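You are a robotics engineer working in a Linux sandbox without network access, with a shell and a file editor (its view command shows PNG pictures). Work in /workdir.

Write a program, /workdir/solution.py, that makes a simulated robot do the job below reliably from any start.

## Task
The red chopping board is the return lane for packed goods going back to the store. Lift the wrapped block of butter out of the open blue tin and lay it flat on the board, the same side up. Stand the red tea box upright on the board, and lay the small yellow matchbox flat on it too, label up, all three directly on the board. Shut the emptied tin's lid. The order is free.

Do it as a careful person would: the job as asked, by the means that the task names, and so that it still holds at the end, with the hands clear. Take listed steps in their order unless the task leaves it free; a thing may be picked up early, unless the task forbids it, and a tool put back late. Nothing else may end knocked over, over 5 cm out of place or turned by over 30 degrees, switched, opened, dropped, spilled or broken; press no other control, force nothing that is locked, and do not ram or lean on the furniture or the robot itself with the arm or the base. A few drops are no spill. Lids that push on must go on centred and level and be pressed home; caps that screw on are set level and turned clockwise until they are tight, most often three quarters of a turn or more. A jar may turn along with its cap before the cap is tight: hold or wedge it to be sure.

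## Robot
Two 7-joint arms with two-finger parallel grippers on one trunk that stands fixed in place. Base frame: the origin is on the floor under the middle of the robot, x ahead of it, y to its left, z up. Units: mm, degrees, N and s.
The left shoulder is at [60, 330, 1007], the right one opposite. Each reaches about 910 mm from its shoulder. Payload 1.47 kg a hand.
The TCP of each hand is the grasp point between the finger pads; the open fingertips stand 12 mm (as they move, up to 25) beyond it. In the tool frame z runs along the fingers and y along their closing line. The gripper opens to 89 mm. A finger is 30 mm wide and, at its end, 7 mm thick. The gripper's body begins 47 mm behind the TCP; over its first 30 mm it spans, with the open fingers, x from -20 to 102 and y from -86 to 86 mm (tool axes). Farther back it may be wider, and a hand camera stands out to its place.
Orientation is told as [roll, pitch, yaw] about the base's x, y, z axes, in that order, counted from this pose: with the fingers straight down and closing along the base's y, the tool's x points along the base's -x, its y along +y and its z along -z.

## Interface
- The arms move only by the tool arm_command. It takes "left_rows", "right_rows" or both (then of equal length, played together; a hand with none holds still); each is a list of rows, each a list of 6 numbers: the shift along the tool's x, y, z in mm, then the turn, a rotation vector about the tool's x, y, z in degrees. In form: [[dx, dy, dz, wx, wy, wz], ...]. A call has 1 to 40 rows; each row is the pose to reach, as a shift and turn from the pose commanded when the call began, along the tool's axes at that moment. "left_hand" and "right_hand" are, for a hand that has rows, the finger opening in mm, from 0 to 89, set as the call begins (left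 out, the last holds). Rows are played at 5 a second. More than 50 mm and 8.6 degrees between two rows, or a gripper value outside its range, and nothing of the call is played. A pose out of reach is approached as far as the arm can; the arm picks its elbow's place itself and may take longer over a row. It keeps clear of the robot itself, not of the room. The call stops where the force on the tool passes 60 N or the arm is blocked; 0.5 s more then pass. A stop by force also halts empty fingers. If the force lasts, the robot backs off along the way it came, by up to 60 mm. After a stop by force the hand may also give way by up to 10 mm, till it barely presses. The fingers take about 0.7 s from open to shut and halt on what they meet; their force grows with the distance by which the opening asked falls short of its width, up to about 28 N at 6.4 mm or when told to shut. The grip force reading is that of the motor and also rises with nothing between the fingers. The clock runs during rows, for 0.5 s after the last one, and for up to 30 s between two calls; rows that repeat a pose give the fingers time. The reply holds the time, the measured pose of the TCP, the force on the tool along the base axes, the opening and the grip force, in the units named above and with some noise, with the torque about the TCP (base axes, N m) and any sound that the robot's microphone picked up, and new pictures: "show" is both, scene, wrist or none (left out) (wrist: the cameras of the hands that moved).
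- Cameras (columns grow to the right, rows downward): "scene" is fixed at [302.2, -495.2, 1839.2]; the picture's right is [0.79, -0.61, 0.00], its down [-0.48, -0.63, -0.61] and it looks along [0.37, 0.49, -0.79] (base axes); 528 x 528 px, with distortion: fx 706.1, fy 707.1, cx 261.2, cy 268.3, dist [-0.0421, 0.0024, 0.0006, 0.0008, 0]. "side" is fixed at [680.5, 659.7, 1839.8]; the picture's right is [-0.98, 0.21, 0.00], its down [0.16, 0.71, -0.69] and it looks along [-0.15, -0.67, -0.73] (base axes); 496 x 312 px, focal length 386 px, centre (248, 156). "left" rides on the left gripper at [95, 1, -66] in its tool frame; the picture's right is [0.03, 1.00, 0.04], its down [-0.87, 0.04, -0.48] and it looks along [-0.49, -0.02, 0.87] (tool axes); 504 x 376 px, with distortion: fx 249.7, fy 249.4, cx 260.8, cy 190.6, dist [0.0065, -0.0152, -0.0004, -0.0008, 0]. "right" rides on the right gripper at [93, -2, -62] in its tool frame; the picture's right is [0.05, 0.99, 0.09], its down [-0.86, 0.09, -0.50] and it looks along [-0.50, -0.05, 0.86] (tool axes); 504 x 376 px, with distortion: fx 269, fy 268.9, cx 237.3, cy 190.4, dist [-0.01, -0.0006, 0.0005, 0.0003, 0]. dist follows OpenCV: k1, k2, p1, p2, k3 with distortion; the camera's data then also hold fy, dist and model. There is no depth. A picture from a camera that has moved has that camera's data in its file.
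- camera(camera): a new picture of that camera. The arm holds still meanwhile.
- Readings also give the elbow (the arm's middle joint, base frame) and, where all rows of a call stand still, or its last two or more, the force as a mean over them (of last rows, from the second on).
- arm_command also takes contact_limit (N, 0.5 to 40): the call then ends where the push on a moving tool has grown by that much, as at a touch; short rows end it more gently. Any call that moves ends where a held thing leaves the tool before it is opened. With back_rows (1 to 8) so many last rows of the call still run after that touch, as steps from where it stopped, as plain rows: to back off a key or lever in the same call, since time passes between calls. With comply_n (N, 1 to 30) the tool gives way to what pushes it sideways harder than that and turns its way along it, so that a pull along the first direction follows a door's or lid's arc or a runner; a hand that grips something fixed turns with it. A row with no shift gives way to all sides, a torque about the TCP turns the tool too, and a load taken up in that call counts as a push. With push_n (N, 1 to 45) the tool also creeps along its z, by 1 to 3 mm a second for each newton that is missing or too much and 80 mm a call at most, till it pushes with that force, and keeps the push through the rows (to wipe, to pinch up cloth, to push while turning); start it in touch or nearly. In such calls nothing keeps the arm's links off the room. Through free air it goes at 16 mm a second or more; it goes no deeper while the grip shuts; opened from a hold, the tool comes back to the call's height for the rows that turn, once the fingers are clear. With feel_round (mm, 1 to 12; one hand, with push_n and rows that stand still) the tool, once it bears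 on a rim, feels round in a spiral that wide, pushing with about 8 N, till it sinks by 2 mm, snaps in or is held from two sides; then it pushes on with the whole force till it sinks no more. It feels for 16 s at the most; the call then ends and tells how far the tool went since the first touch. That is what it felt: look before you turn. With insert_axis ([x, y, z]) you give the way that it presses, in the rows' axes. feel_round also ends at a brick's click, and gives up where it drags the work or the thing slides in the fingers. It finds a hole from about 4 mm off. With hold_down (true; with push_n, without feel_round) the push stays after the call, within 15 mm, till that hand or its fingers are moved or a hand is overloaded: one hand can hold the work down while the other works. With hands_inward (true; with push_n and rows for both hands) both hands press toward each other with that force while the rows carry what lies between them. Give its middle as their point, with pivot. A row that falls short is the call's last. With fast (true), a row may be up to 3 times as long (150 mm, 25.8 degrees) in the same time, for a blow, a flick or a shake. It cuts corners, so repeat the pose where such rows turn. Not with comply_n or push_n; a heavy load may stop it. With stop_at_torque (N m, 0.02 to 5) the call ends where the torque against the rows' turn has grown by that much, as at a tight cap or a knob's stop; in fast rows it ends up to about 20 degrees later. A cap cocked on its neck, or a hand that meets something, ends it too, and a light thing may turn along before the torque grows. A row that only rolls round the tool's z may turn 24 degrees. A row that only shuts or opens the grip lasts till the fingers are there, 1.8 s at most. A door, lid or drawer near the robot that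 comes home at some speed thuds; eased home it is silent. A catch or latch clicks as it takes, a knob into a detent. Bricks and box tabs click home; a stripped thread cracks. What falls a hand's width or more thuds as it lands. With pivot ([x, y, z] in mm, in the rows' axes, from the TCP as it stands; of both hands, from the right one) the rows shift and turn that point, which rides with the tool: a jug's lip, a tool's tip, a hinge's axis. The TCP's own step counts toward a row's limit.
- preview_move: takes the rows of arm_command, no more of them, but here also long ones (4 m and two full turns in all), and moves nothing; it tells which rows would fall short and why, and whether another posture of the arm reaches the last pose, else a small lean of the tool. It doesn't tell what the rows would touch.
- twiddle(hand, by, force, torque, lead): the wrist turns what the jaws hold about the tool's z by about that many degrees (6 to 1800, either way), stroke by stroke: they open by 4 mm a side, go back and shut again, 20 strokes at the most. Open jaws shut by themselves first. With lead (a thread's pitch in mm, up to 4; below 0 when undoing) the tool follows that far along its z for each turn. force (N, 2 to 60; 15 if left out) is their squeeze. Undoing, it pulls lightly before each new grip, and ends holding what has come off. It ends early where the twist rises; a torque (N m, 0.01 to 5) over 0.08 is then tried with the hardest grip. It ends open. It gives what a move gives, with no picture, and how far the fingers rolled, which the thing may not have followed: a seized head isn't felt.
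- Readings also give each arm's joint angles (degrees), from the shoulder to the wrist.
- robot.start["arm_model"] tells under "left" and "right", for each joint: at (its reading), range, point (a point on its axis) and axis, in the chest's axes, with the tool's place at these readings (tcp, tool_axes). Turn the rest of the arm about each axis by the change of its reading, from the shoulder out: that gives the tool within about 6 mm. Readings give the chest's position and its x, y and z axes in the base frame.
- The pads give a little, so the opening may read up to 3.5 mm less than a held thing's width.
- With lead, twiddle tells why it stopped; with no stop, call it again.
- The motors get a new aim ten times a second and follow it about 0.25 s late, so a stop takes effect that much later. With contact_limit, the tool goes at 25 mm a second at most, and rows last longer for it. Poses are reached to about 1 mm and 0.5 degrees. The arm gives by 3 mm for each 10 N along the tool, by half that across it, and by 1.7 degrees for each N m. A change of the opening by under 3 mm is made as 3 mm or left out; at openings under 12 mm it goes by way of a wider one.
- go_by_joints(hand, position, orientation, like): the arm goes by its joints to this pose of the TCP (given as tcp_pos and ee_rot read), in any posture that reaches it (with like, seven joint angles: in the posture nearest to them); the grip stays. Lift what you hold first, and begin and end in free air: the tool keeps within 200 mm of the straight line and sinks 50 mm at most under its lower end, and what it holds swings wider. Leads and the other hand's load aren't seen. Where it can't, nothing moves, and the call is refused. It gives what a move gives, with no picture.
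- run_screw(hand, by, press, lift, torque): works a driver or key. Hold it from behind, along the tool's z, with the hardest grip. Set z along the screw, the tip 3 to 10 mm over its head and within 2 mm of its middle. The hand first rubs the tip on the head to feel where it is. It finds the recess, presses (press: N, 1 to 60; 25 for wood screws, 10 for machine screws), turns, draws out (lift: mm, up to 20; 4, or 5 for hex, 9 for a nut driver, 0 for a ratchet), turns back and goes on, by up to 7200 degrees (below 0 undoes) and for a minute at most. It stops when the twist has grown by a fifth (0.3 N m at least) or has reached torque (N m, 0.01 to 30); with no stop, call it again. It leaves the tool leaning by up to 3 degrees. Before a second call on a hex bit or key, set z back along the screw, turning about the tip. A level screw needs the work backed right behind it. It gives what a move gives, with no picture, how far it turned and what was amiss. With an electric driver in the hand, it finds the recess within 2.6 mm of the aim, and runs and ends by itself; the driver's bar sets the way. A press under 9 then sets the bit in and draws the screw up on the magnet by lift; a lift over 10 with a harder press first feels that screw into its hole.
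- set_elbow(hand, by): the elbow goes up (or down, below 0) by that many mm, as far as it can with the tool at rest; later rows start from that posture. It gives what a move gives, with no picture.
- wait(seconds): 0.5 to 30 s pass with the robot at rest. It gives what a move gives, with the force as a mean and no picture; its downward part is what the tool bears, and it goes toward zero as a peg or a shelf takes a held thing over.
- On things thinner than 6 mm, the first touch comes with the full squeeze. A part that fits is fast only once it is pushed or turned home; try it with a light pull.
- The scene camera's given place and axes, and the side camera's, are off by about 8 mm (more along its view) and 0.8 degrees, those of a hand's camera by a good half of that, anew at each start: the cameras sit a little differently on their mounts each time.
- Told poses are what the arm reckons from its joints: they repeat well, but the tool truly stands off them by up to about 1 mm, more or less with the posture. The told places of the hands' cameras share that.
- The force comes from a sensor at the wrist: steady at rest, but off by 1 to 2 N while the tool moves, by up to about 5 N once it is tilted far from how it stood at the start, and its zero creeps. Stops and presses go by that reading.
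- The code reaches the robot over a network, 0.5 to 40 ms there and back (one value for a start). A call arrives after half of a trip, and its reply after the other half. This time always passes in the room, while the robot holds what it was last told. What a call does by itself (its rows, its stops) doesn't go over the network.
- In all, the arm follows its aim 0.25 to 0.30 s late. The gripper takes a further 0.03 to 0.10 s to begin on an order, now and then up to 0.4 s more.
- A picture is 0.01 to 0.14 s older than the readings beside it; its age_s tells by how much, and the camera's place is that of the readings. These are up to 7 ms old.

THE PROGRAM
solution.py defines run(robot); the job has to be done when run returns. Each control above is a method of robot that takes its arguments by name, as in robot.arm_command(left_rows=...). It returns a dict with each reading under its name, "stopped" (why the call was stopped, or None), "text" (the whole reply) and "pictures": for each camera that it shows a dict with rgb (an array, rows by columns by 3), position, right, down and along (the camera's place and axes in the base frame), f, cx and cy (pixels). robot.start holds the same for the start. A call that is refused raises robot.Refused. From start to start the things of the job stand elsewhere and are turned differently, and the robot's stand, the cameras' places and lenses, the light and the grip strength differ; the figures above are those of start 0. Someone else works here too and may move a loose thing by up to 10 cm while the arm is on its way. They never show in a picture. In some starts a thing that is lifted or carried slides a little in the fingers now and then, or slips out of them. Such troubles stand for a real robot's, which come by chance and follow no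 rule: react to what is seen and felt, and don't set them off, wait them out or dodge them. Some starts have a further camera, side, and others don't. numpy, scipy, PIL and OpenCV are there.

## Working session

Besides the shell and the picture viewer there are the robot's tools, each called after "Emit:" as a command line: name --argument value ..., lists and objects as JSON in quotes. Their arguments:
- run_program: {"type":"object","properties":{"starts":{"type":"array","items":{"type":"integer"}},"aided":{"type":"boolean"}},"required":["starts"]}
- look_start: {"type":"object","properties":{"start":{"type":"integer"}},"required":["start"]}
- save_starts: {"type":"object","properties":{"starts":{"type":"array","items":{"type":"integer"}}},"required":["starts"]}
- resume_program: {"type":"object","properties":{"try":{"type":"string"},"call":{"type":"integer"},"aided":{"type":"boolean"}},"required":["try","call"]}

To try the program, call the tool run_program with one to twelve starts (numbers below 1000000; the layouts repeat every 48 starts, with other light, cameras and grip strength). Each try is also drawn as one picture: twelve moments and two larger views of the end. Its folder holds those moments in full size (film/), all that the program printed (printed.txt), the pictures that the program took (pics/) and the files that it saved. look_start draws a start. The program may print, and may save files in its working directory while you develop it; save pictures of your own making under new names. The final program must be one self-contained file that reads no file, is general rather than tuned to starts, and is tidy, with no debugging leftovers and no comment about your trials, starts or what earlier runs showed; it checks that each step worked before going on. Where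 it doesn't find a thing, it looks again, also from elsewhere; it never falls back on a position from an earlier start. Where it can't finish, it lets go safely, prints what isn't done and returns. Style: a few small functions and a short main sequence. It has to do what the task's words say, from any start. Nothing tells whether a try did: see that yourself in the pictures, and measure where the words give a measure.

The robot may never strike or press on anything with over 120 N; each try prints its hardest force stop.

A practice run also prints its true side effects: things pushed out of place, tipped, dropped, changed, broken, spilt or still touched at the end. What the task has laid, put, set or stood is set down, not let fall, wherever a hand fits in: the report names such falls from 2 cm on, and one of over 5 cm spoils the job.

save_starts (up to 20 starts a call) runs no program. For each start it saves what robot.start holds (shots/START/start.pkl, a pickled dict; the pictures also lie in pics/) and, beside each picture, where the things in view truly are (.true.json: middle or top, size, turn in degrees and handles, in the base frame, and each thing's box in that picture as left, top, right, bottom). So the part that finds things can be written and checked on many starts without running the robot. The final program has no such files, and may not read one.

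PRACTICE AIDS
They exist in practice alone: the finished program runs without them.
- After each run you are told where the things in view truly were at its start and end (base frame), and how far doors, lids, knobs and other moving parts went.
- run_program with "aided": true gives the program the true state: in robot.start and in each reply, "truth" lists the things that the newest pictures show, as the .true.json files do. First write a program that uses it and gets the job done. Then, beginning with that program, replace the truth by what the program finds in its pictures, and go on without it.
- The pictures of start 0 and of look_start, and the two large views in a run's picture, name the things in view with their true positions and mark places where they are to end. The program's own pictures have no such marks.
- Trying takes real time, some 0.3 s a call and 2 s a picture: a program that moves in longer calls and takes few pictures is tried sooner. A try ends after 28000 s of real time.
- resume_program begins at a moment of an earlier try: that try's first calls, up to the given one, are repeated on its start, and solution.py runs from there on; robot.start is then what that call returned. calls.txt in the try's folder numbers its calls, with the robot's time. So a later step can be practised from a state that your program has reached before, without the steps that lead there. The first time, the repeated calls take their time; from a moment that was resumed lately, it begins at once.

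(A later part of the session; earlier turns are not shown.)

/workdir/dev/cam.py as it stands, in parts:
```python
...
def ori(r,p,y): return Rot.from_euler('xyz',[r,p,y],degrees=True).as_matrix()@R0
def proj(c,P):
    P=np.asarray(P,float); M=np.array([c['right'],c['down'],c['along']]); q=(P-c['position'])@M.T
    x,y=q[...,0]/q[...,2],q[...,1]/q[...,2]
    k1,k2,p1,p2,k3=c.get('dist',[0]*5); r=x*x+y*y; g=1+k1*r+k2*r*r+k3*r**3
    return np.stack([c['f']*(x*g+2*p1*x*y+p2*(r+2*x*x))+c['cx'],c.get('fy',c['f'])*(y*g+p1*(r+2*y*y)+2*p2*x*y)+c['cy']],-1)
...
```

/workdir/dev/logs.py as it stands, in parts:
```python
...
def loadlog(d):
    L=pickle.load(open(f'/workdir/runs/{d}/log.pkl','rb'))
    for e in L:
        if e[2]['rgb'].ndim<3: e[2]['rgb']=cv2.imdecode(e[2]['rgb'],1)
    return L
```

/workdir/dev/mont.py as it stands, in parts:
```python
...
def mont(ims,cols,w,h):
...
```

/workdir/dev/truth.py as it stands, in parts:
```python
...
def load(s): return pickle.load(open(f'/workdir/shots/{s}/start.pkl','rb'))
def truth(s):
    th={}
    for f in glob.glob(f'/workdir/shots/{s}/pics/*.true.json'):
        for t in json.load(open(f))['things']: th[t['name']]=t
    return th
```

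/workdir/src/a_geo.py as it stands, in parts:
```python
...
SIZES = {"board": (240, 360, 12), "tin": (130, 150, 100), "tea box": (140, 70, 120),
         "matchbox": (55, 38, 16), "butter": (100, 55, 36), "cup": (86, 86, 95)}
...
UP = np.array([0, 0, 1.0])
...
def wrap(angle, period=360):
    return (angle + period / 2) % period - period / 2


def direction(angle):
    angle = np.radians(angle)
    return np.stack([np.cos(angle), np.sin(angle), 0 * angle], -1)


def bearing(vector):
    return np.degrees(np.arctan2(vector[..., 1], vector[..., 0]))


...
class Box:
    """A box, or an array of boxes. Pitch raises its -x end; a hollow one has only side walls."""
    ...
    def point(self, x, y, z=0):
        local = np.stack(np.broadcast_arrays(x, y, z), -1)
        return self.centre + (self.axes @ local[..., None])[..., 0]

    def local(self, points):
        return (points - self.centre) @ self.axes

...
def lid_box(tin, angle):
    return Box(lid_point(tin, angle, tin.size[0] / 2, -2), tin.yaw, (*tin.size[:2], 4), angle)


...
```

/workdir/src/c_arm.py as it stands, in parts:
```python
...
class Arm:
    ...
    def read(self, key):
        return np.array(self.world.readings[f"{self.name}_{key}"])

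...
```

```bash
cd /workdir && cat dev/w0.py dev/aid.py dev/aided.sh dev/logs.py dev/off.py dev/sub.py
```

```text
class View:
    def __init__(s,*a): pass
class World:
    def __init__(s,robot):
        s.robot=robot; s.readings=robot.start; s.arms=[Arm(s,'left'),Arm(s,'right')]; s.things={}; s.counter=900; s.tin_home=None; s.fixtures={'c':Box(400*UP,0,(4000,4000,1000))}
    def survey(s):
        for c in s.robot.start['pictures']: s.robot.camera(camera=c)
        for n in ('board','tin','lid','butter','tea box','matchbox','cup'):
            if s.robot.box(n) is not None: s.things[n]=s.robot.box(n)
        s.counter=s.things['board'].centre[2]-6
        if 'shelf' not in s.fixtures: s.fixtures=fixtures(s.things['board'],s.things['tin'],s.counter)
    def set_counter(s,z): print('touch error %.1f'%(z-s.counter))
    def update(s,name,arm):
        arm.look(); old=s.things[name]
        if name=='board': s.robot.camera(camera='scene')
        for n in (('tin','lid') if name=='tin' else (name,)): s.things[n]=s.robot.box(n)
        d=np.linalg.norm(old.centre-s.things[name].centre)
        if d>8 and name!='butter': print('  %s moved %.0f'%(name,d))
        if name=='butter' and butter_in_tin(s): s.robot.rel('  ')
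        return d
    def obstacles(s,*without): return [v for k,v in {**s.things,**s.fixtures}.items() if k not in without]
def fixtures(board, tin, counter):
    foot = np.r_[tin.centre[:2], counter]
    yaw = board.yaw + np.clip(wrap(bearing(board.point(-50, 0) - foot) - 90 - board.yaw, 180), -12, 12)
    return {"counter": Box(foot - 500 * UP, 0, (4000, 4000, 1000)),
            "shelf": Box(foot + 300 * direction(yaw) + (SHELF + 300) * UP, yaw, (600, 2000, 600))}
def _tr(f):
    def g(*a,**k):
        if a[0].robot.n>420: raise SystemExit('too long')
        r=f(*a,**k)
        if r is not False and not (r is None and f.__name__=='grasp_butter'): print(f.__name__,*[x.name if isinstance(x,Arm) else x for x in a if isinstance(x,(str,Arm))],'t=%.0f call %d'%(a[0].readings['time_s'],a[0].robot.n))
        return r
    g.__name__=f.__name__; return g
for _n in 'pick_up put_down pull_tin open_lid push_butter centre_butter grasp_butter shut_lid push_tin_back'.split(): globals()[_n]=_tr(globals()[_n])
_run=run
def run(robot):
    spy=Spy(robot)
    try: _run(spy)
    finally: pickle.dump(spy.log,open('log.pkl','wb'))

# ======== practice aid: truth instead of vision, logging
import pickle
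np.set_printoptions(precision=1,suppress=True,linewidth=200)
class Spy:
    def __init__(s,robot): s.r=robot; s.start=robot.start; s.Refused=robot.Refused; s.K={}; s.log=[]; s.n=0; s.last=robot.start; s.note(robot.start,'start')
    def note(s,r,n):
        for t in r.get('truth',[]) or []: s.K[t['name']]=t
        for c,p in (r.get('pictures') or {}).items(): s.log.append((n,c,dict(p,rgb=cv2.imencode('.png',np.array(p['rgb']))[1]),r.get('truth'),dict(s.K),{k:v for k,v in s.last.items() if k.startswith(('left_','right_'))}))
        if r.get('heard'): print('   heard',r['heard'])
    def __getattr__(s,n):
        def f(**kw):
            r=getattr(s.r,n)(**kw); s.n+=1; s.note(r,n)
            if 'left_tcp_pos' in r: s.last=r
            return r
        return f
    def fresh(s):
        for c in ('scene','side','right','left'):
            tr=s.r.camera(camera=c).get('truth',[]) or []
            for t in tr: s.K[t['name']]=t
            if {'butter','pantry tin lid'}<={t['name'] for t in tr}: return
        print('stale')
    def box(s,name):
        if name in('tin','lid'):
            L=s.K['pantry tin lid']; yaw=float(bearing(np.array(L['axis']))-90); tin=Box(np.array(L['pivot'])-65*direction(yaw)-52*UP,yaw,SIZES['tin'],hollow=True)
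            return tin if name=='tin' else lid_box(tin,L['now'])
        t=s.K.get({'board':'chopping board','cup':'mate cup'}.get(name,name))
        if t is None: return None
        return Box(np.array(t['centre'],float),wrap(t['yaw'],180),SIZES[name])
    def rel(s,tag=''):
        tin,b=s.box('tin'),s.box('butter')
        print(tag,'butter',tin.local(b.centre)[:2],'%.0f'%wrap(b.yaw-tin.yaw,180),'tin',tin.centre[:2],'%.0f'%tin.yaw,'lid %.0f'%s.box('lid').pitch)
#!/bin/bash
cd /workdir; cat src/a_geo.py src/c_arm.py src/d_carry.py src/e_tin.py src/f_butter.py src/g_main.py dev/aid.py dev/w0.py > solution.py; python -c "import ast;ast.parse(open('solution.py').read())"
import pickle,glob,cv2,numpy as np
np.set_printoptions(precision=1,suppress=True,linewidth=200)
def loadlog(d):
    L=pickle.load(open(f'/workdir/runs/{d}/log.pkl','rb'))
    for e in L:
        if e[2]['rgb'].ndim<3: e[2]['rgb']=cv2.imdecode(e[2]['rgb'],1)
    return L
import sys,time; sys.path.insert(0,'/workdir/dev')
from truth import *
src=''.join(open('/workdir/src/'+f).read() for f in ('a_geo.py','c_arm.py','d_carry.py','e_tin.py','f_butter.py','g_main.py'))
exec(compile(src,'all','exec')); exec(open('/workdir/dev/aid.py').read()); exec(open('/workdir/dev/w0.py').read())
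def mkworld(s):
    class R: pass
    r=R(); r.start=load(s); r.Refused=KeyError; r.start['truth']=list(truth(s).values()); spy=Spy(r); w=World(spy)
    for n in ('board','tin','lid','butter','tea box','matchbox','cup'):
        if spy.box(n) is not None: w.things[n]=spy.box(n)
    w.counter=w.things['board'].centre[2]-6
    w.fixtures=fixtures(w.things['board'],w.things['tin'],w.counter)
    return w
def sub(f,*pairs):
    f=f if '/' in f else '/workdir/src/'+f
    s=open(f).read()
    for a,b in pairs:
        assert s.count(a)==1,(f,a,s.count(a)); s=s.replace(a,b)
    open(f,'w').write(s)
```

```bash
cd /workdir && cat dev/truth.py dev/mont.py dev/cam.py; ls shots shots/0 shots/0/pics; cat shots/0/pics/*scene*.true.json | head -80; ls -la runs/*/log.pkl
```

```text
import json,glob,pickle,numpy as np
def load(s): return pickle.load(open(f'/workdir/shots/{s}/start.pkl','rb'))
def truth(s):
    th={}
    for f in glob.glob(f'/workdir/shots/{s}/pics/*.true.json'):
        for t in json.load(open(f))['things']: th[t['name']]=t
    return th
import pickle,sys,cv2,numpy as np
def load(s): return pickle.load(open(f'/workdir/shots/{s}/start.pkl','rb'))
def mont(ims,cols,w,h):
    rows=(len(ims)+cols-1)//cols
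    M=np.zeros((rows*h,cols*w,3),np.uint8)
    for i,(n,im) in enumerate(ims):
        s=min(w/im.shape[1],h/im.shape[0])
        im=cv2.resize(im,None,fx=s,fy=s,interpolation=cv2.INTER_AREA if s<1 else cv2.INTER_CUBIC)
        im=im[:h,:w].copy()
        cv2.putText(im,str(n),(4,18),0,0.6,(0,255,0),2)
        M[i//cols*h:i//cols*h+im.shape[0],i%cols*w:i%cols*w+im.shape[1]]=im
    return M
if __name__=='__main__':
    cam=sys.argv[1]; a,b=int(sys.argv[2]),int(sys.argv[3])
    ims=[(s,load(s)['pictures'][cam]['rgb'][...,::-1]) for s in range(a,b) if cam in load(s)['pictures']]
    cv2.imwrite(sys.argv[4],mont(ims,4,480,480 if cam=='scene' else 360))
import numpy as np, cv2
from scipy.spatial.transform import Rotation as Rot
R0=np.diag([-1.,1,-1])
def ori(r,p,y): return Rot.from_euler('xyz',[r,p,y],degrees=True).as_matrix()@R0
def proj(c,P):
    P=np.asarray(P,float); M=np.array([c['right'],c['down'],c['along']]); q=(P-c['position'])@M.T
    x,y=q[...,0]/q[...,2],q[...,1]/q[...,2]
    k1,k2,p1,p2,k3=c.get('dist',[0]*5); r=x*x+y*y; g=1+k1*r+k2*r*r+k3*r**3
    return np.stack([c['f']*(x*g+2*p1*x*y+p2*(r+2*x*x))+c['cx'],c.get('fy',c['f'])*(y*g+p1*(r+2*y*y)+2*p2*x*y)+c['cy']],-1)
def ortho(c,o,u,v,ur,vr,s=4,grid=20,gamma=0.6):
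    U,V=np.meshgrid(np.arange(ur[0],ur[1],1/s),np.arange(vr[0],vr[1],1/s))
    px=proj(c,o+U[...,None]*u+V[...,None]*v).astype(np.float32)
    im=cv2.remap(np.ascontiguousarray(c['rgb'][...,::-1]),px[...,0],px[...,1],cv2.INTER_CUBIC)
    im=(255*(im/255.)**gamma).astype(np.uint8)
    if grid:
      ov=im.copy()
      for a in range(int(np.ceil(ur[0]/grid))*grid,ur[1],grid):
        x=int((a-ur[0])*s); cv2.line(ov,(x,0),(x,im.shape[0]),(0,255,0),1); cv2.putText(im,str(a),(x+1,12),0,0.4,(0,255,255),1)
      for a in range(int(np.ceil(vr[0]/grid))*grid,vr[1],grid):
        y=int((a-vr[0])*s); cv2.line(ov,(0,y),(im.shape[1],y),(0,255,0),1); cv2.putText(im,str(a),(0,y-2),0,0.4,(0,255,255),1)
      im=cv2.addWeighted(im,.75,ov,.25,0)
    return im
shots:
0
1
10
11
12
13
14
15
16
17
18
19
2
20
21
22
23
24
25
26
27
28
29
3
30
31
32
33
34
35
4
5
6
7
8
9

shots/0:
pics
start.pkl

shots/0/pics:
000_left.json
000_left.png
000_left.true.json
000_right.json
000_right.png
000_right.true.json
000_scene.json
000_scene.png
000_scene.true.json
000_side.json
000_side.png
000_side.true.json
{"time_s": 0.0, "things": [{"name": "butter", "centre": [696.0, -201.0, 924.0], "size": [100.0, 55.0, 36.0], "yaw": 56.0, "tilt": 0, "foot_top_z": [906.0, 942.0], "box": [324, 358, 370, 424]}, {"name": "chopping board", "centre": [757.0, 155.0, 908.0], "size": [240.0, 360.0, 12.0], "yaw": 172.0, "tilt": 0, "foot_top_z": [902.0, 914.0], "box": [134, 147, 350, 337]}, {"name": "tea box", "centre": [519.0, -134.0, 962.0], "size": [140.0, 70.0, 120.0], "yaw": 106.0, "tilt": 0, "foot_top_z": [902.0, 1022.0], "box": [165, 354, 274, 477]}, {"name": "matchbox", "centre": [497.0, 220.0, 910.0], "size": [55.0, 38.0, 16.0], "yaw": -96.0, "tilt": 0, "foot_top_z": [902.0, 918.0], "box": [69, 261, 105, 299]}, {"name": "pantry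 tin lid", "centre": [763.0, -198.0, 1069.0], "handles": [[761.0, -198.0, 1142.0]], "moves": "turns", "axis": [0.11, 0.99, 0.0], "pivot": [762.0, -198.0, 1004.0], "now": 88.6, "shut_open": [0.0, 105.0], "box": [355, 246, 442, 381]}, {"name": "matchbox tray", "centre": [497.0, 220.0, 907.0], "moves": "slides", "axis": [-0.11, -0.99, 0.0], "now": 0.0, "shut_open": [0.0, 38.0], "box": [82, 284, 104, 297]}]}-rw-r--r-- 1 agent agent  5944888 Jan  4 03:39 runs/005_start0/log.pkl
-rw-r--r-- 1 agent agent   569310 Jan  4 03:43 runs/006_start20/log.pkl
-rw-r--r-- 1 agent agent   569310 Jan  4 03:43 runs/006_start3/log.pkl
-rw-r--r-- 1 agent agent  2070141 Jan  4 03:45 runs/007_start20/log.pkl
-rw-r--r-- 1 agent agent  2070168 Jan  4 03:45 runs/007_start3/log.pkl
-rw-r--r-- 1 agent agent  2278296 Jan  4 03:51 runs/008_start31/log.pkl
-rw-r--r-- 1 agent agent  2068023 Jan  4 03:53 runs/009_start11/log.pkl
-rw-r--r-- 1 agent agent  6786616 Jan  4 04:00 runs/010_start25/log.pkl
-rw-r--r-- 1 agent agent  7694733 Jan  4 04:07 runs/011_start25/log.pkl
-rw-r--r-- 1 agent agent  1408844 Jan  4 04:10 runs/012_start0/log.pkl
-rw-r--r-- 1 agent agent  1408600 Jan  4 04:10 runs/012_start10/log.pkl
-rw-r--r-- 1 agent agent  1409592 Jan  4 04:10 runs/012_start23/log.pkl
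-rw-r--r-- 1 agent agent  1408600 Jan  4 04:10 runs/012_start27/log.pkl
-rw-r--r-- 1 agent agent  6871468 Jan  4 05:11 runs/018_start0/log.pkl
-rw-r--r-- 1 agent agent 30571282 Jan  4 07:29 runs/022_start0/log.pkl
-rw-r--r-- 1 agent agent 38080385 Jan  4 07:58 runs/024_start1/log.pkl
-rw-r--r-- 1 agent agent 32462479 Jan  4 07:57 runs/024_start10/log.pkl
-rw-r--r-- 1 agent agent 18515641 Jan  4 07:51 runs/024_start11/log.pkl
-rw-r--r-- 1 agent agent 31532612 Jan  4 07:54 runs/024_start19/log.pkl
-rw-r--r-- 1 agent agent 27643944 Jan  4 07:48 runs/024_start2/log.pkl
-rw-r--r-- 1 agent agent 36053922 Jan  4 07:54 runs/024_start31/log.pkl
-rw-r--r-- 1 agent agent  5072650 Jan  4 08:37 runs/028_start20/log.pkl
-rw-r--r-- 1 agent agent  4740377 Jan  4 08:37 runs/028_start25/log.pkl
-rw-r--r-- 1 agent agent  4785945 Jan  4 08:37 runs/028_start27/log.pkl
```

View /workdir/start0/pics/000_scene.png

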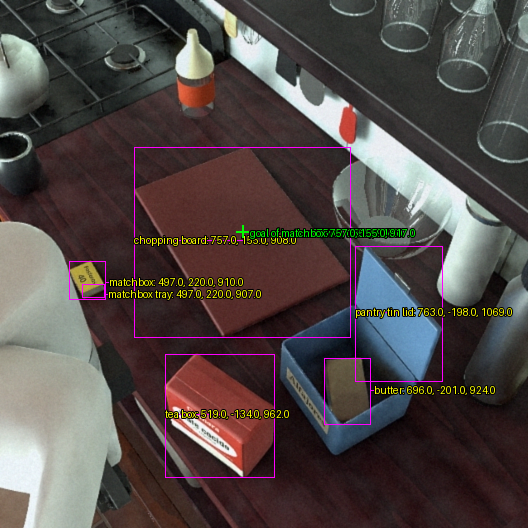

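```bash
cd /workdir && python dev/mont.py scene 0 12 dev/m0.png && cat > dev/v0.py <<'E'
import sys; sys.path.insert(0,'/workdir/dev')
from logs import *; from mont import mont
d=sys.argv[1]; L=loadlog(d)
idx=[int(a) for a in sys.argv[2].split(',')] if ',' in sys.argv[2] else list(range(0,len(L),int(sys.argv[2])))[:20]
print(len(L),[(i,e[1]) for i,e in enumerate(L)])
cv2.imwrite('/workdir/dev/m1.png',mont([(f'{i} {L[i][1]}',L[i][2]['rgb'][...,::-1]) for i in idx],4,480,360))
E
python dev/v0.py 024_start11 3
```

```text
63 [(0, 'scene'), (1, 'right'), (2, 'left'), (3, 'side'), (4, 'scene'), (5, 'right'), (6, 'left'), (7, 'side'), (8, 'left'), (9, 'scene'), (10, 'left'), (11, 'left'), (12, 'left'), (13, 'scene'), (14, 'left'), (15, 'left'), (16, 'left'), (17, 'left'), (18, 'scene'), (19, 'left'), (20, 'right'), (21, 'right'), (22, 'right'), (23, 'right'), (24, 'right'), (25, 'right'), (26, 'right'), (27, 'right'), (28, 'right'), (29, 'right'), (30, 'right'), (31, 'right'), (32, 'right'), (33, 'right'), (34, 'right'), (35, 'right'), (36, 'right'), (37, 'right'), (38, 'right'), (39, 'right'), (40, 'right'), (41, 'right'), (42, 'right'), (43, 'right'), (44, 'right'), (45, 'right'), (46, 'right'), (47, 'right'), (48, 'scene'), (49, 'right'), (50, 'right'), (51, 'right'), (52, 'right'), (53, 'scene'), (54, 'right'), (55, 'right'), (56, 'right'), (57, 'right'), (58, 'right'), (59, 'scene'), (60, 'right'), (61, 'left'), (62, 'side')]
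```

View /workdir/dev/m0.png

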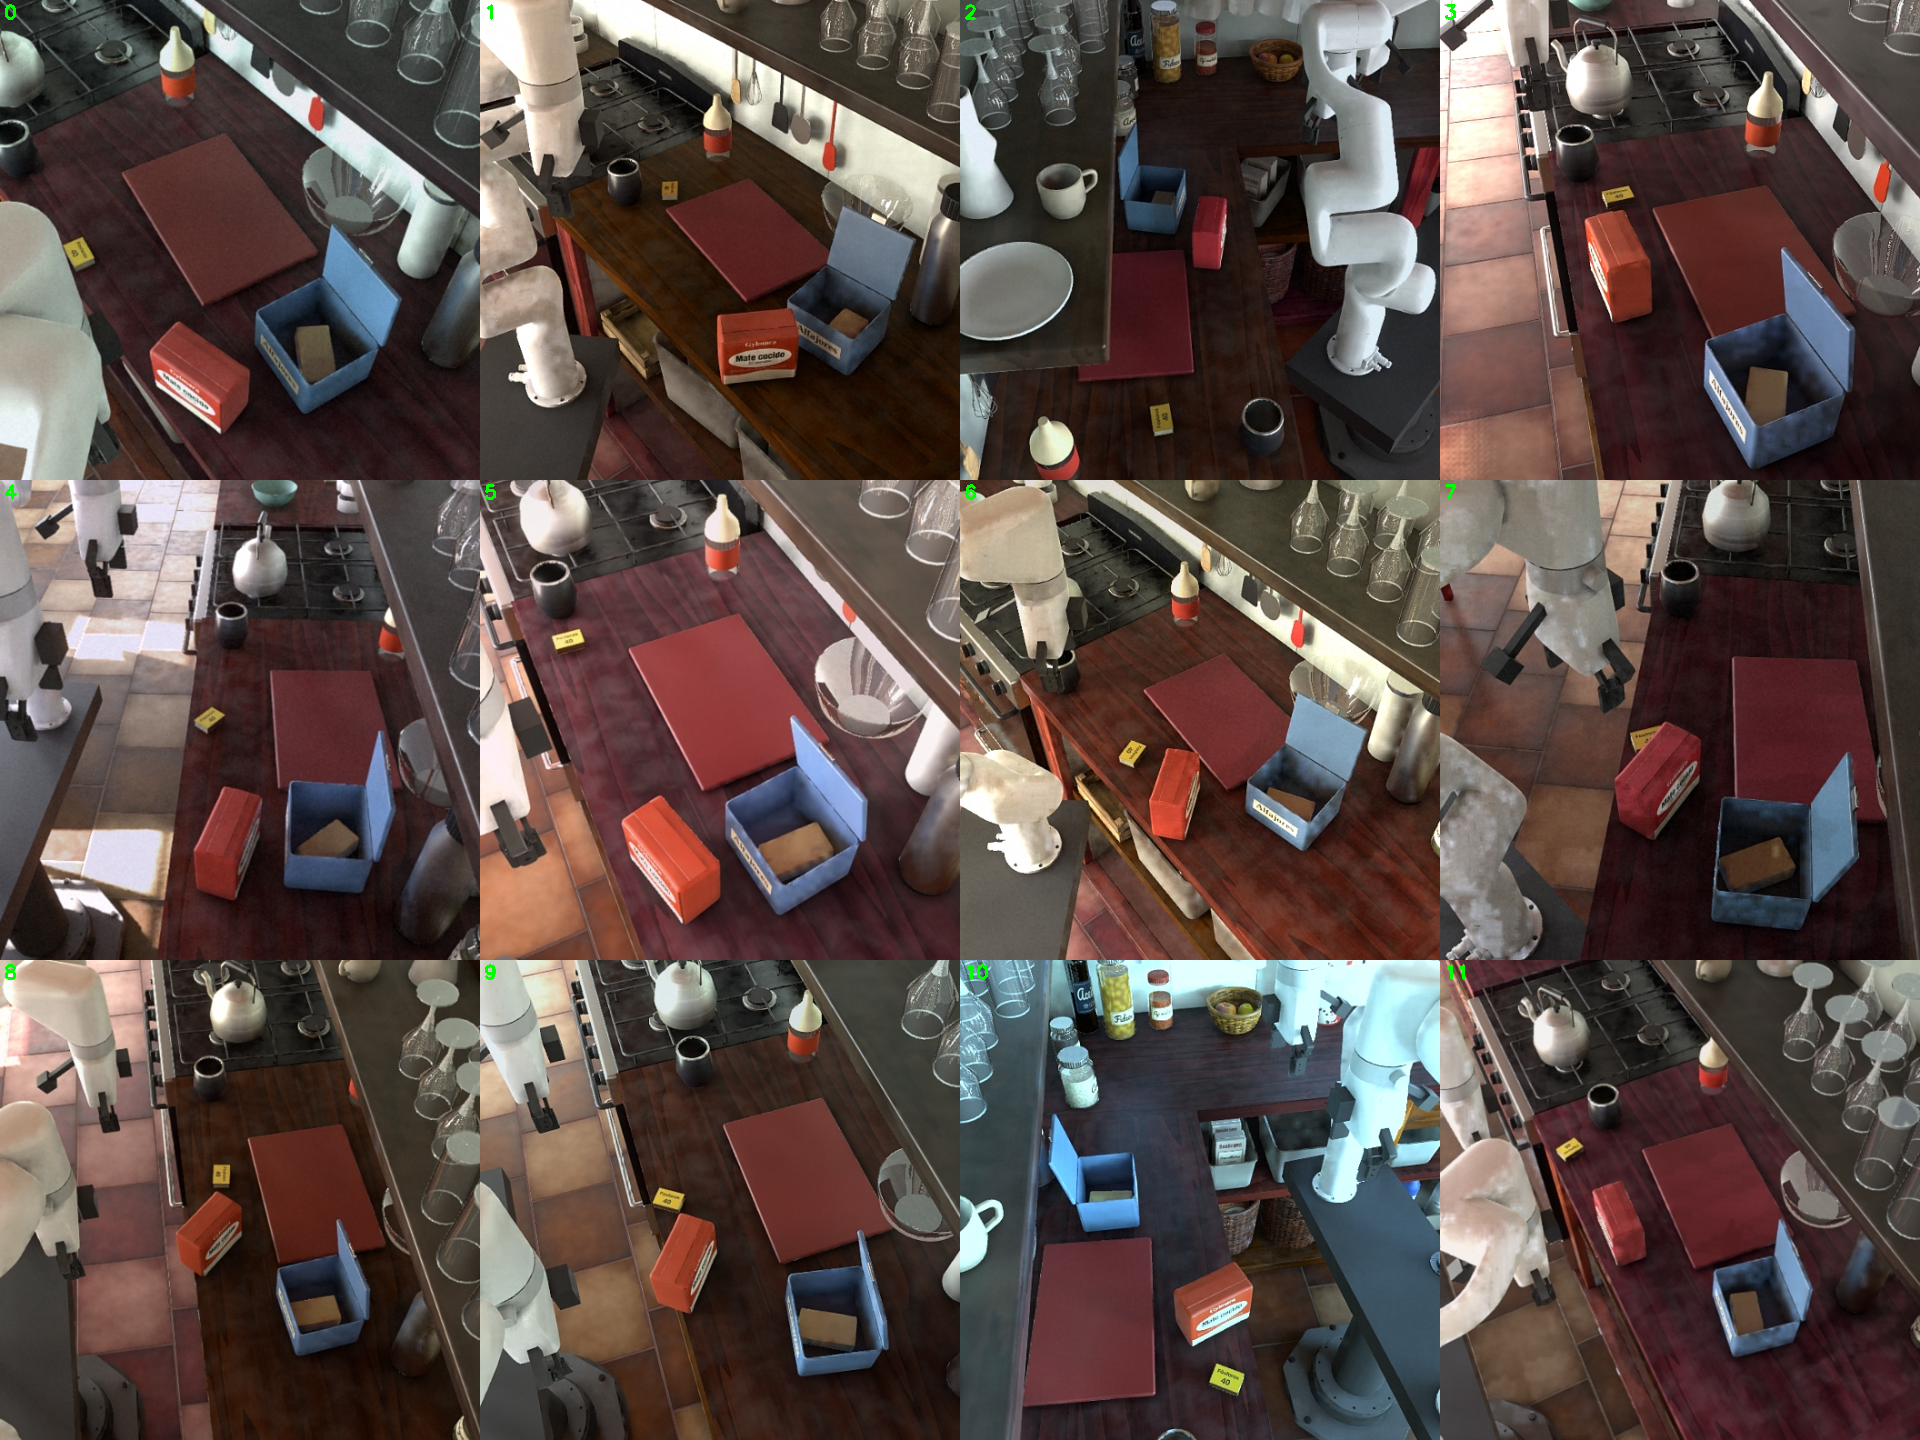

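View /workdir/dev/m1.png

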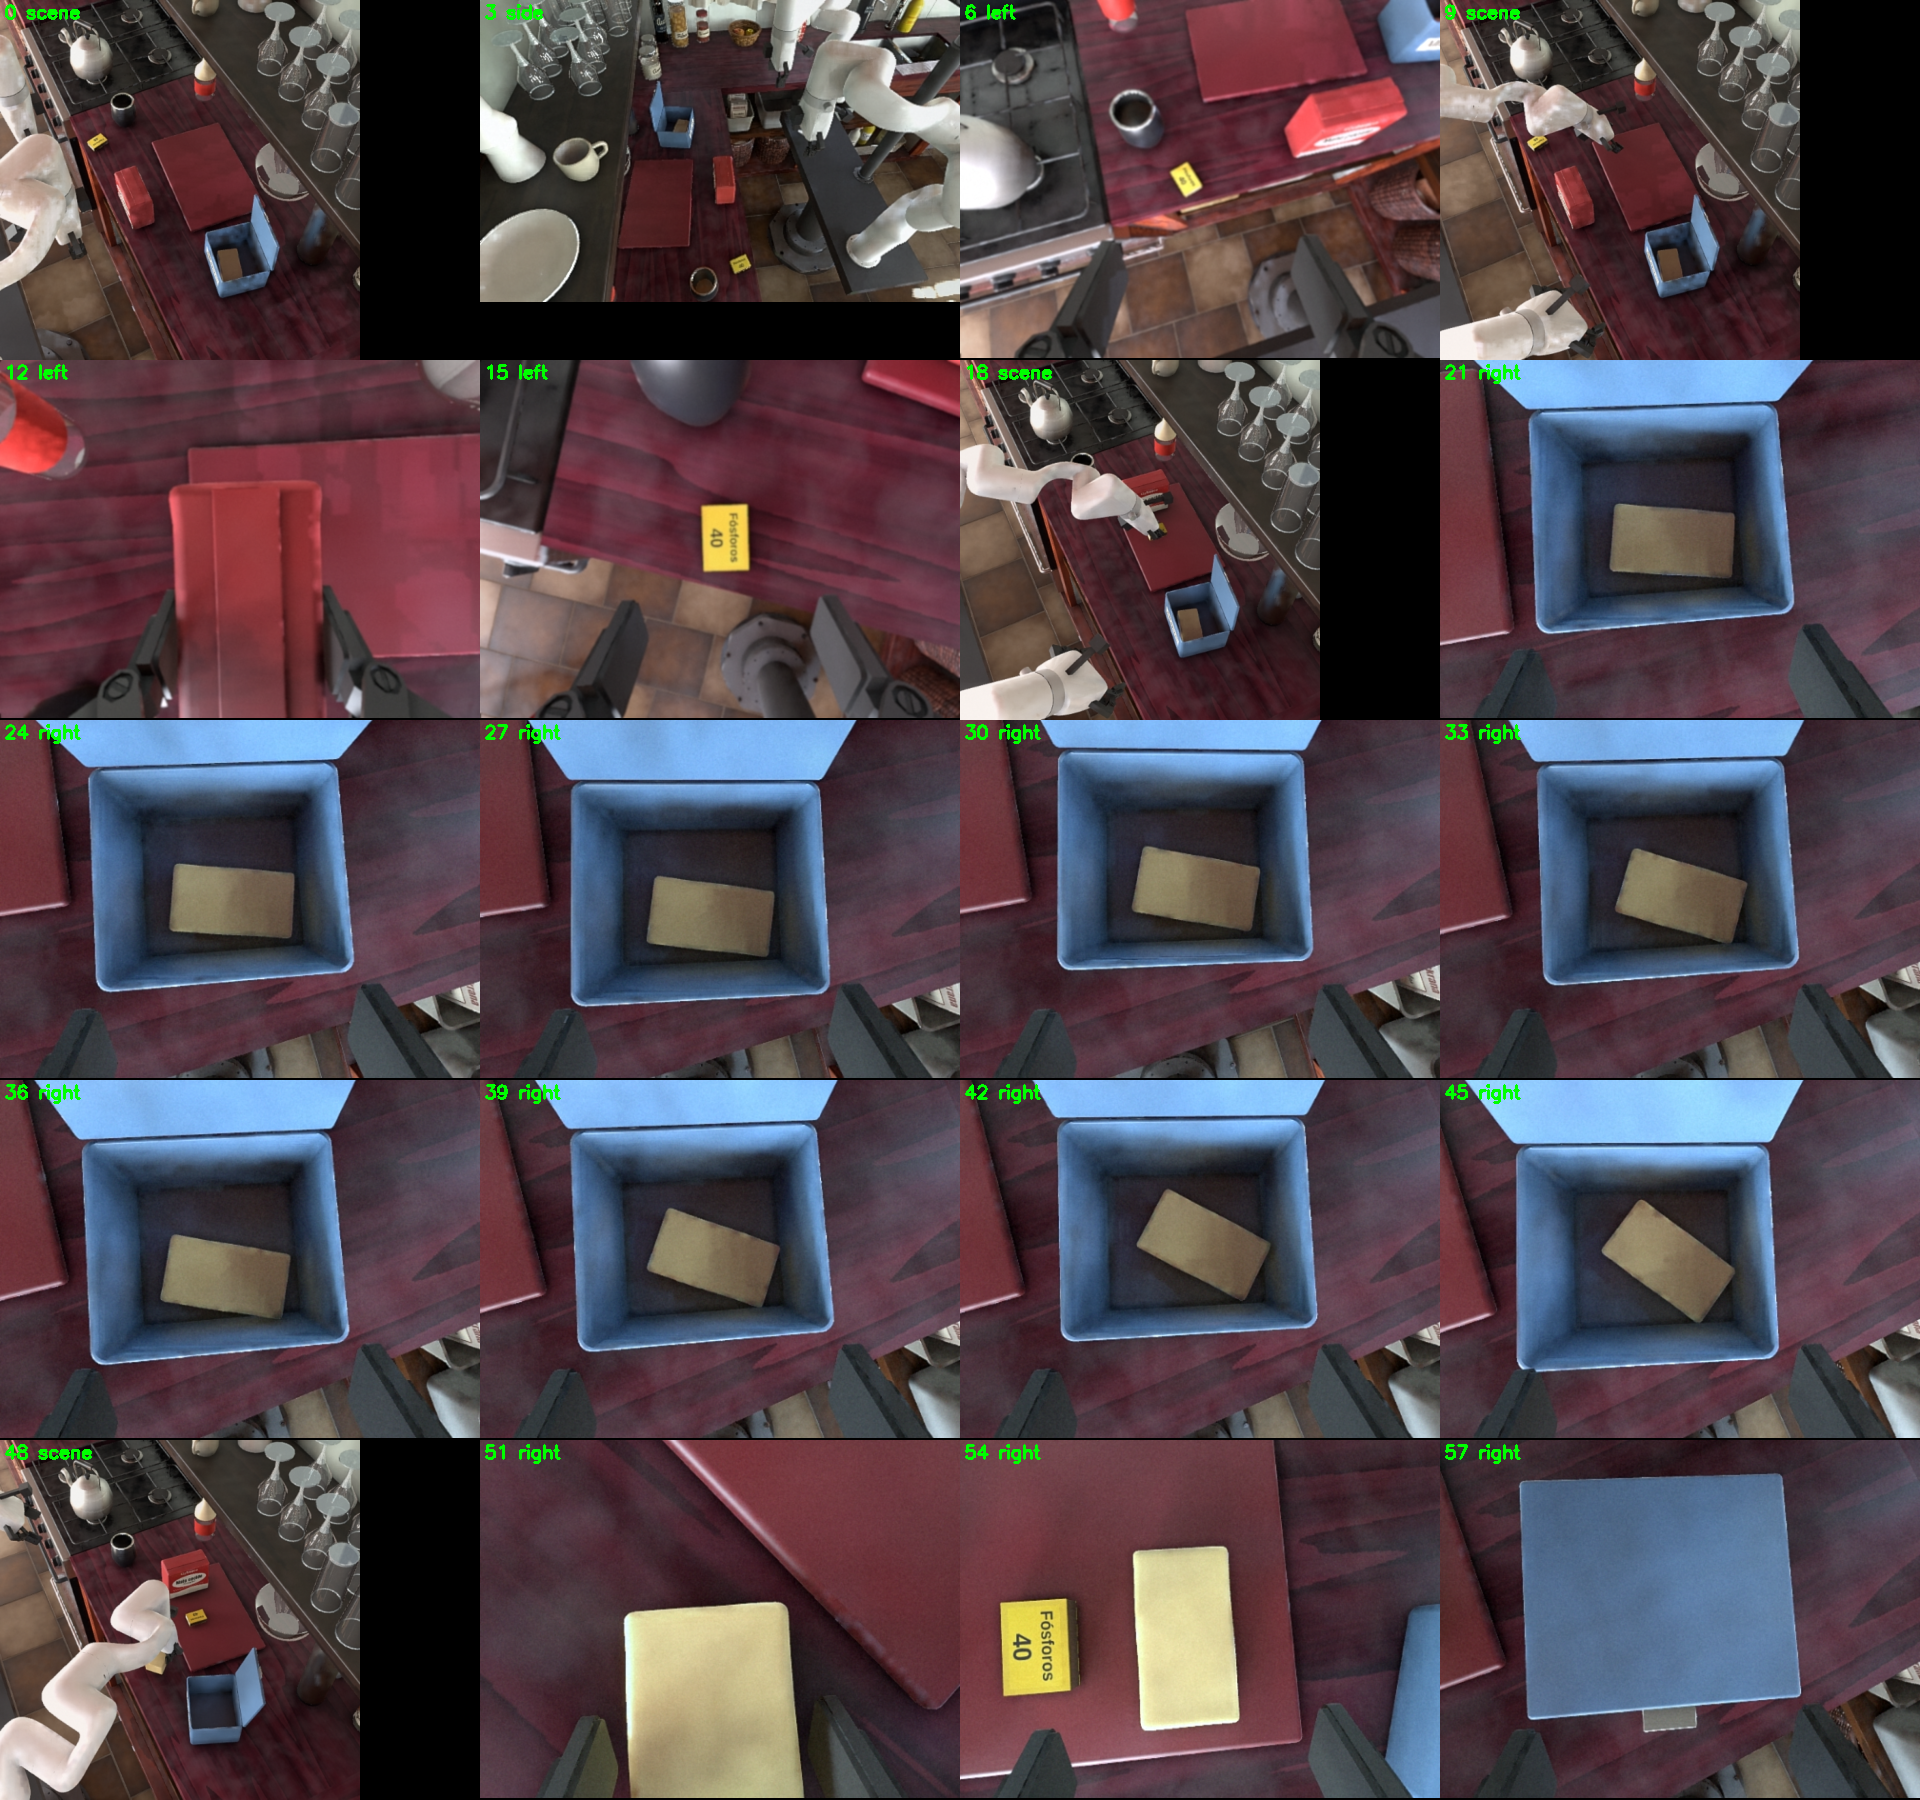

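```bash
cd /workdir && cat > dev/v1.py <<'E'
import sys; sys.path.insert(0,'/workdir/dev')
from truth import *; from mont import mont; import cv2
from cam import ori
np.set_printoptions(precision=2,suppress=True,linewidth=200)
ims=[]
for s in range(36):
    st=load(s); out=[]
    for c in('left','right'):
        p=st['pictures'][c]; R=ori(*st[c+'_ee_rot'])
        out.append('%s f%3.0f %s %s'%(p['rgb'].shape[:2],p['f'],np.round((np.array(p['position'])-st[c+'_tcp_pos'])@R),np.array(p['along'])@R))
    if s%3==0: print(s,*out)
    ims.append((s,st['pictures']['right' if s%2 else 'left']['rgb'][...,::-1]))
cv2.imwrite('/workdir/dev/m0.png',mont(ims,6,320,240))
E
python dev/v1.py
```

```text
0 (376, 504) f250 [ 94.   1. -65.] [-0.49 -0.02  0.87] (376, 504) f269 [ 93.  -3. -62.] [-0.5  -0.05  0.86]
3 (376, 504) f274 [ 83.   5. -60.] [-0.56 -0.03  0.83] (376, 504) f281 [ 89.   3. -62.] [-0.52  0.05  0.85]
6 (376, 504) f276 [ 83.   1. -62.] [-0.53  0.04  0.85] (376, 504) f255 [ 87.   4. -64.] [-0.46 -0.05  0.89]
9 (376, 504) f286 [ 90.   3. -65.] [-0.54 -0.03  0.84] (376, 504) f285 [ 85.   4. -63.] [-0.47  0.01  0.88]
12 (376, 504) f277 [ 86.   3. -61.] [-0.5  -0.04  0.86] (376, 504) f294 [ 94.  -2. -63.] [-0.59 -0.06  0.8 ]
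15 (376, 504) f257 [ 89.   1. -65.] [-0.45  0.04  0.89] (376, 504) f254 [ 88.  -5. -64.] [-0.49  0.05  0.87]
18 (376, 504) f239 [ 93.  -4. -66.] [-0.52 -0.02  0.86] (376, 504) f251 [ 89.   5. -64.] [-0.58 -0.06  0.82]
21 (376, 504) f274 [ 90.   2. -63.] [-0.52 -0.01  0.86] (376, 504) f230 [ 94.   0. -65.] [-0.53  0.    0.85]
24 (376, 504) f249 [ 92.   3. -62.] [-0.51  0.02  0.86] (376, 504) f281 [ 92.  -1. -64.] [-0.51 -0.03  0.86]
27 (376, 504) f257 [ 89.  -2. -65.] [-0.46 -0.01  0.89] (376, 504) f231 [ 93.  -2. -64.] [-0.51 -0.06  0.86]
30 (376, 504) f251 [ 92.   4. -63.] [-0.47 -0.05  0.88] (376, 504) f239 [ 83.   3. -61.] [-0.48  0.03  0.88]
33 (376, 504) f254 [ 87.   1. -62.] [-0.5   0.06  0.87] (376, 504) f259 [ 94.   5. -62.] [-0.52 -0.01  0.85]
```

View /workdir/dev/m0.png

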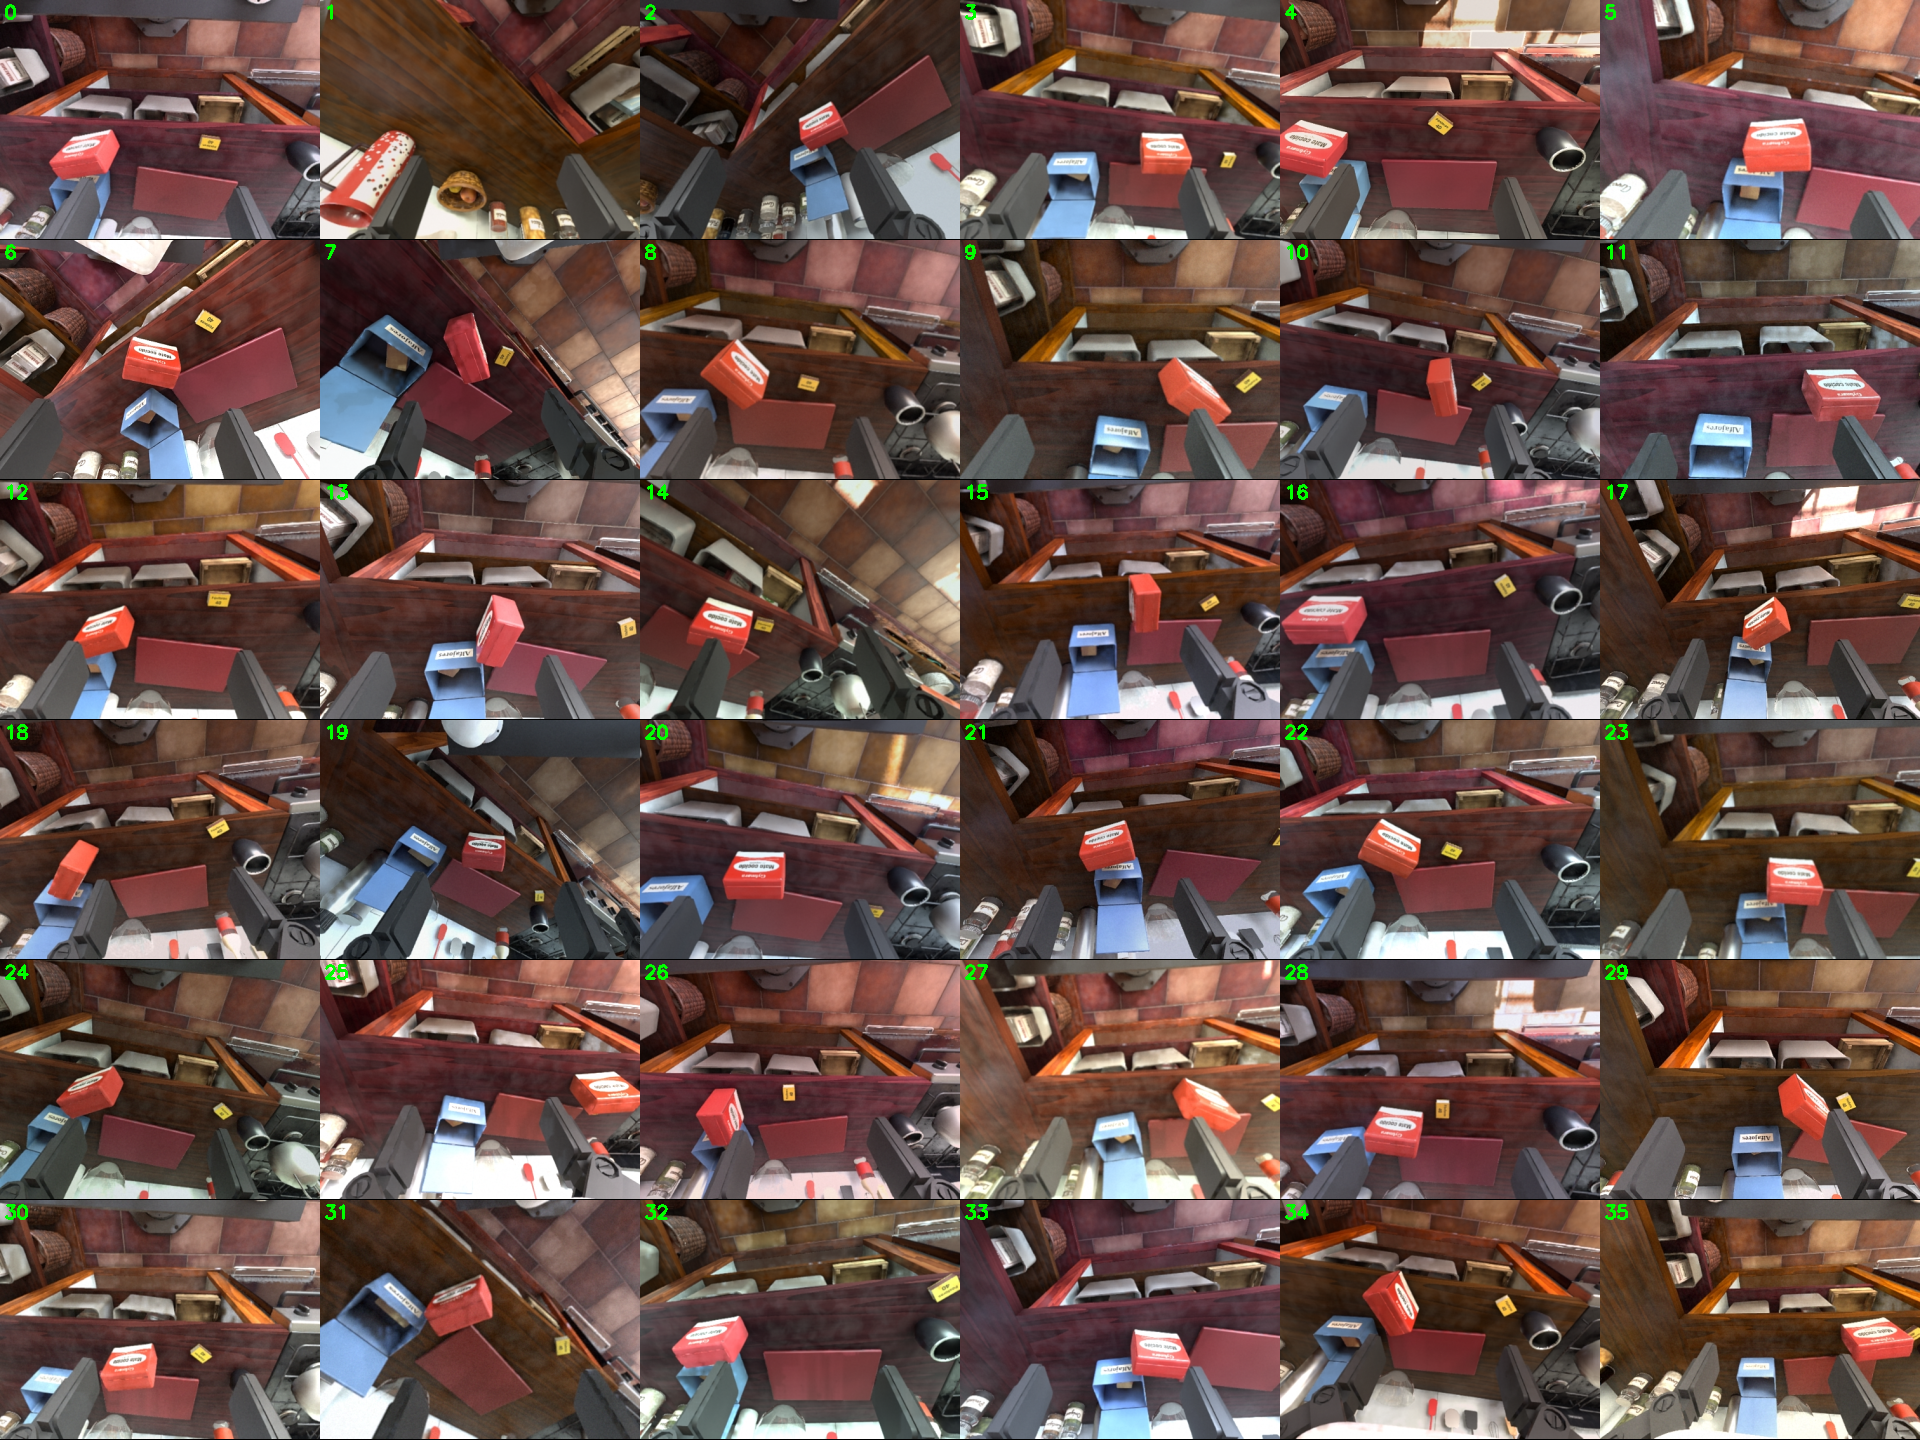

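```bash
cd /workdir && cat > dev/data.py <<'E'
import sys,glob,os; sys.path.insert(0,'/workdir/dev')
from truth import *; from logs import *; from mont import mont
exec(open('/workdir/src/a_geo.py').read())
def boxes(K):
    B={}
    if 'pantry tin lid' in K:
        L=K['pantry tin lid']; yaw=float(bearing(np.array(L['axis']))-90); B['tin']=Box(np.array(L['pivot'])-65*direction(yaw)-52*UP,yaw,SIZES['tin'],hollow=True); B['lid']=lid_box(B['tin'],L['now'])
    for n,m in {'board':'chopping board','cup':'mate cup','tea box':'tea box','matchbox':'matchbox','butter':'butter'}.items():
        if m in K: B[n]=Box(np.array(K[m]['centre'],float),wrap(K[m].get('yaw',0),180),SIZES[n])
    return B
def shots():
    for s in range(36):
        st=load(s); B=boxes(truth(s))
        for c,p in st['pictures'].items(): yield f's{s}',c,p,B,st
LOGS='022_start0 024_start1 024_start2 024_start10 024_start11 024_start19 024_start31 028_start20 028_start25 028_start27'.split()
def logged(logs=LOGS):
    for d in logs:
        for i,e in enumerate(loadlog(d)):
            if e[0]!='start': yield f'{d}:{i}',e[1],e[2],boxes(e[4]),e[5]
E
cat > dev/v2.py <<'E'
from data import *; from cam import proj
import itertools, matplotlib
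E
python -c "import matplotlib" ; cat > dev/v2.py <<'E'
from data import *; from cam import proj
import itertools
S={}
for tag,c,p,B,rd in itertools.chain(shots(),logged()):
    im=cv2.GaussianBlur(p['rgb'],(0,0),1); h,w=im.shape[:2]
    def add(n,P):
        if (P-p['position'])@p['along']<30: return
        u,v=proj(p,P)
        if 0<u<w-1 and 0<v<h*(0.62 if c in('left','right') else 1)-1: S.setdefault(n,[]).append(im[int(v),int(u)])
    for n,b in B.items():
        if n in('tin','cup'): continue
        if n=='butter' and abs(B['tin'].local(b.centre))[:2].max()<70:
            if abs(B['tin'].local(np.array(p['position'])))[:2].max()>80: continue
            n='butter_in'
        for x,y in((.3,.3),(-.3,.3),(.3,-.3),(-.3,-.3)): add(n,b.point(x*b.size[0],y*b.size[1],b.size[2]/2))
    if 'board' in B:
        for y in(-150,150): add('counter',B['board'].point(-135,y,-6))
pickle.dump(S,open('/tmp/S.pkl','wb'))
ims=[]
for n,v in S.items():
    v=np.array(v); L=np.log(v+8.); a=L[:,0]-L[:,1]; b=L[:,1]-L[:,2]
    im=np.full((400,480,3),128,np.uint8)
    for g in np.arange(-1,2,.25):
        cv2.line(im,(int(160+g*200),0),(int(160+g*200),400),(0,0,0) if g==0 else (110,)*3); cv2.line(im,(0,int(260-g*200)),(480,int(260-g*200)),(0,0,0) if g==0 else (110,)*3)
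    for x,y,c in zip(a,b,v): cv2.circle(im,(int(160+x*200),int(260-y*200)),2,c[::-1].tolist(),-1)
    ims.append((n,im))
cv2.imwrite('/workdir/dev/m0.png',mont(ims,4,480,400))
E
cd dev && python v2.py
```

```text
Traceback (most recent call last):
  File "<string>", line 1, in <module>
    import matplotlib
ModuleNotFoundError: No module named 'matplotlib'
```

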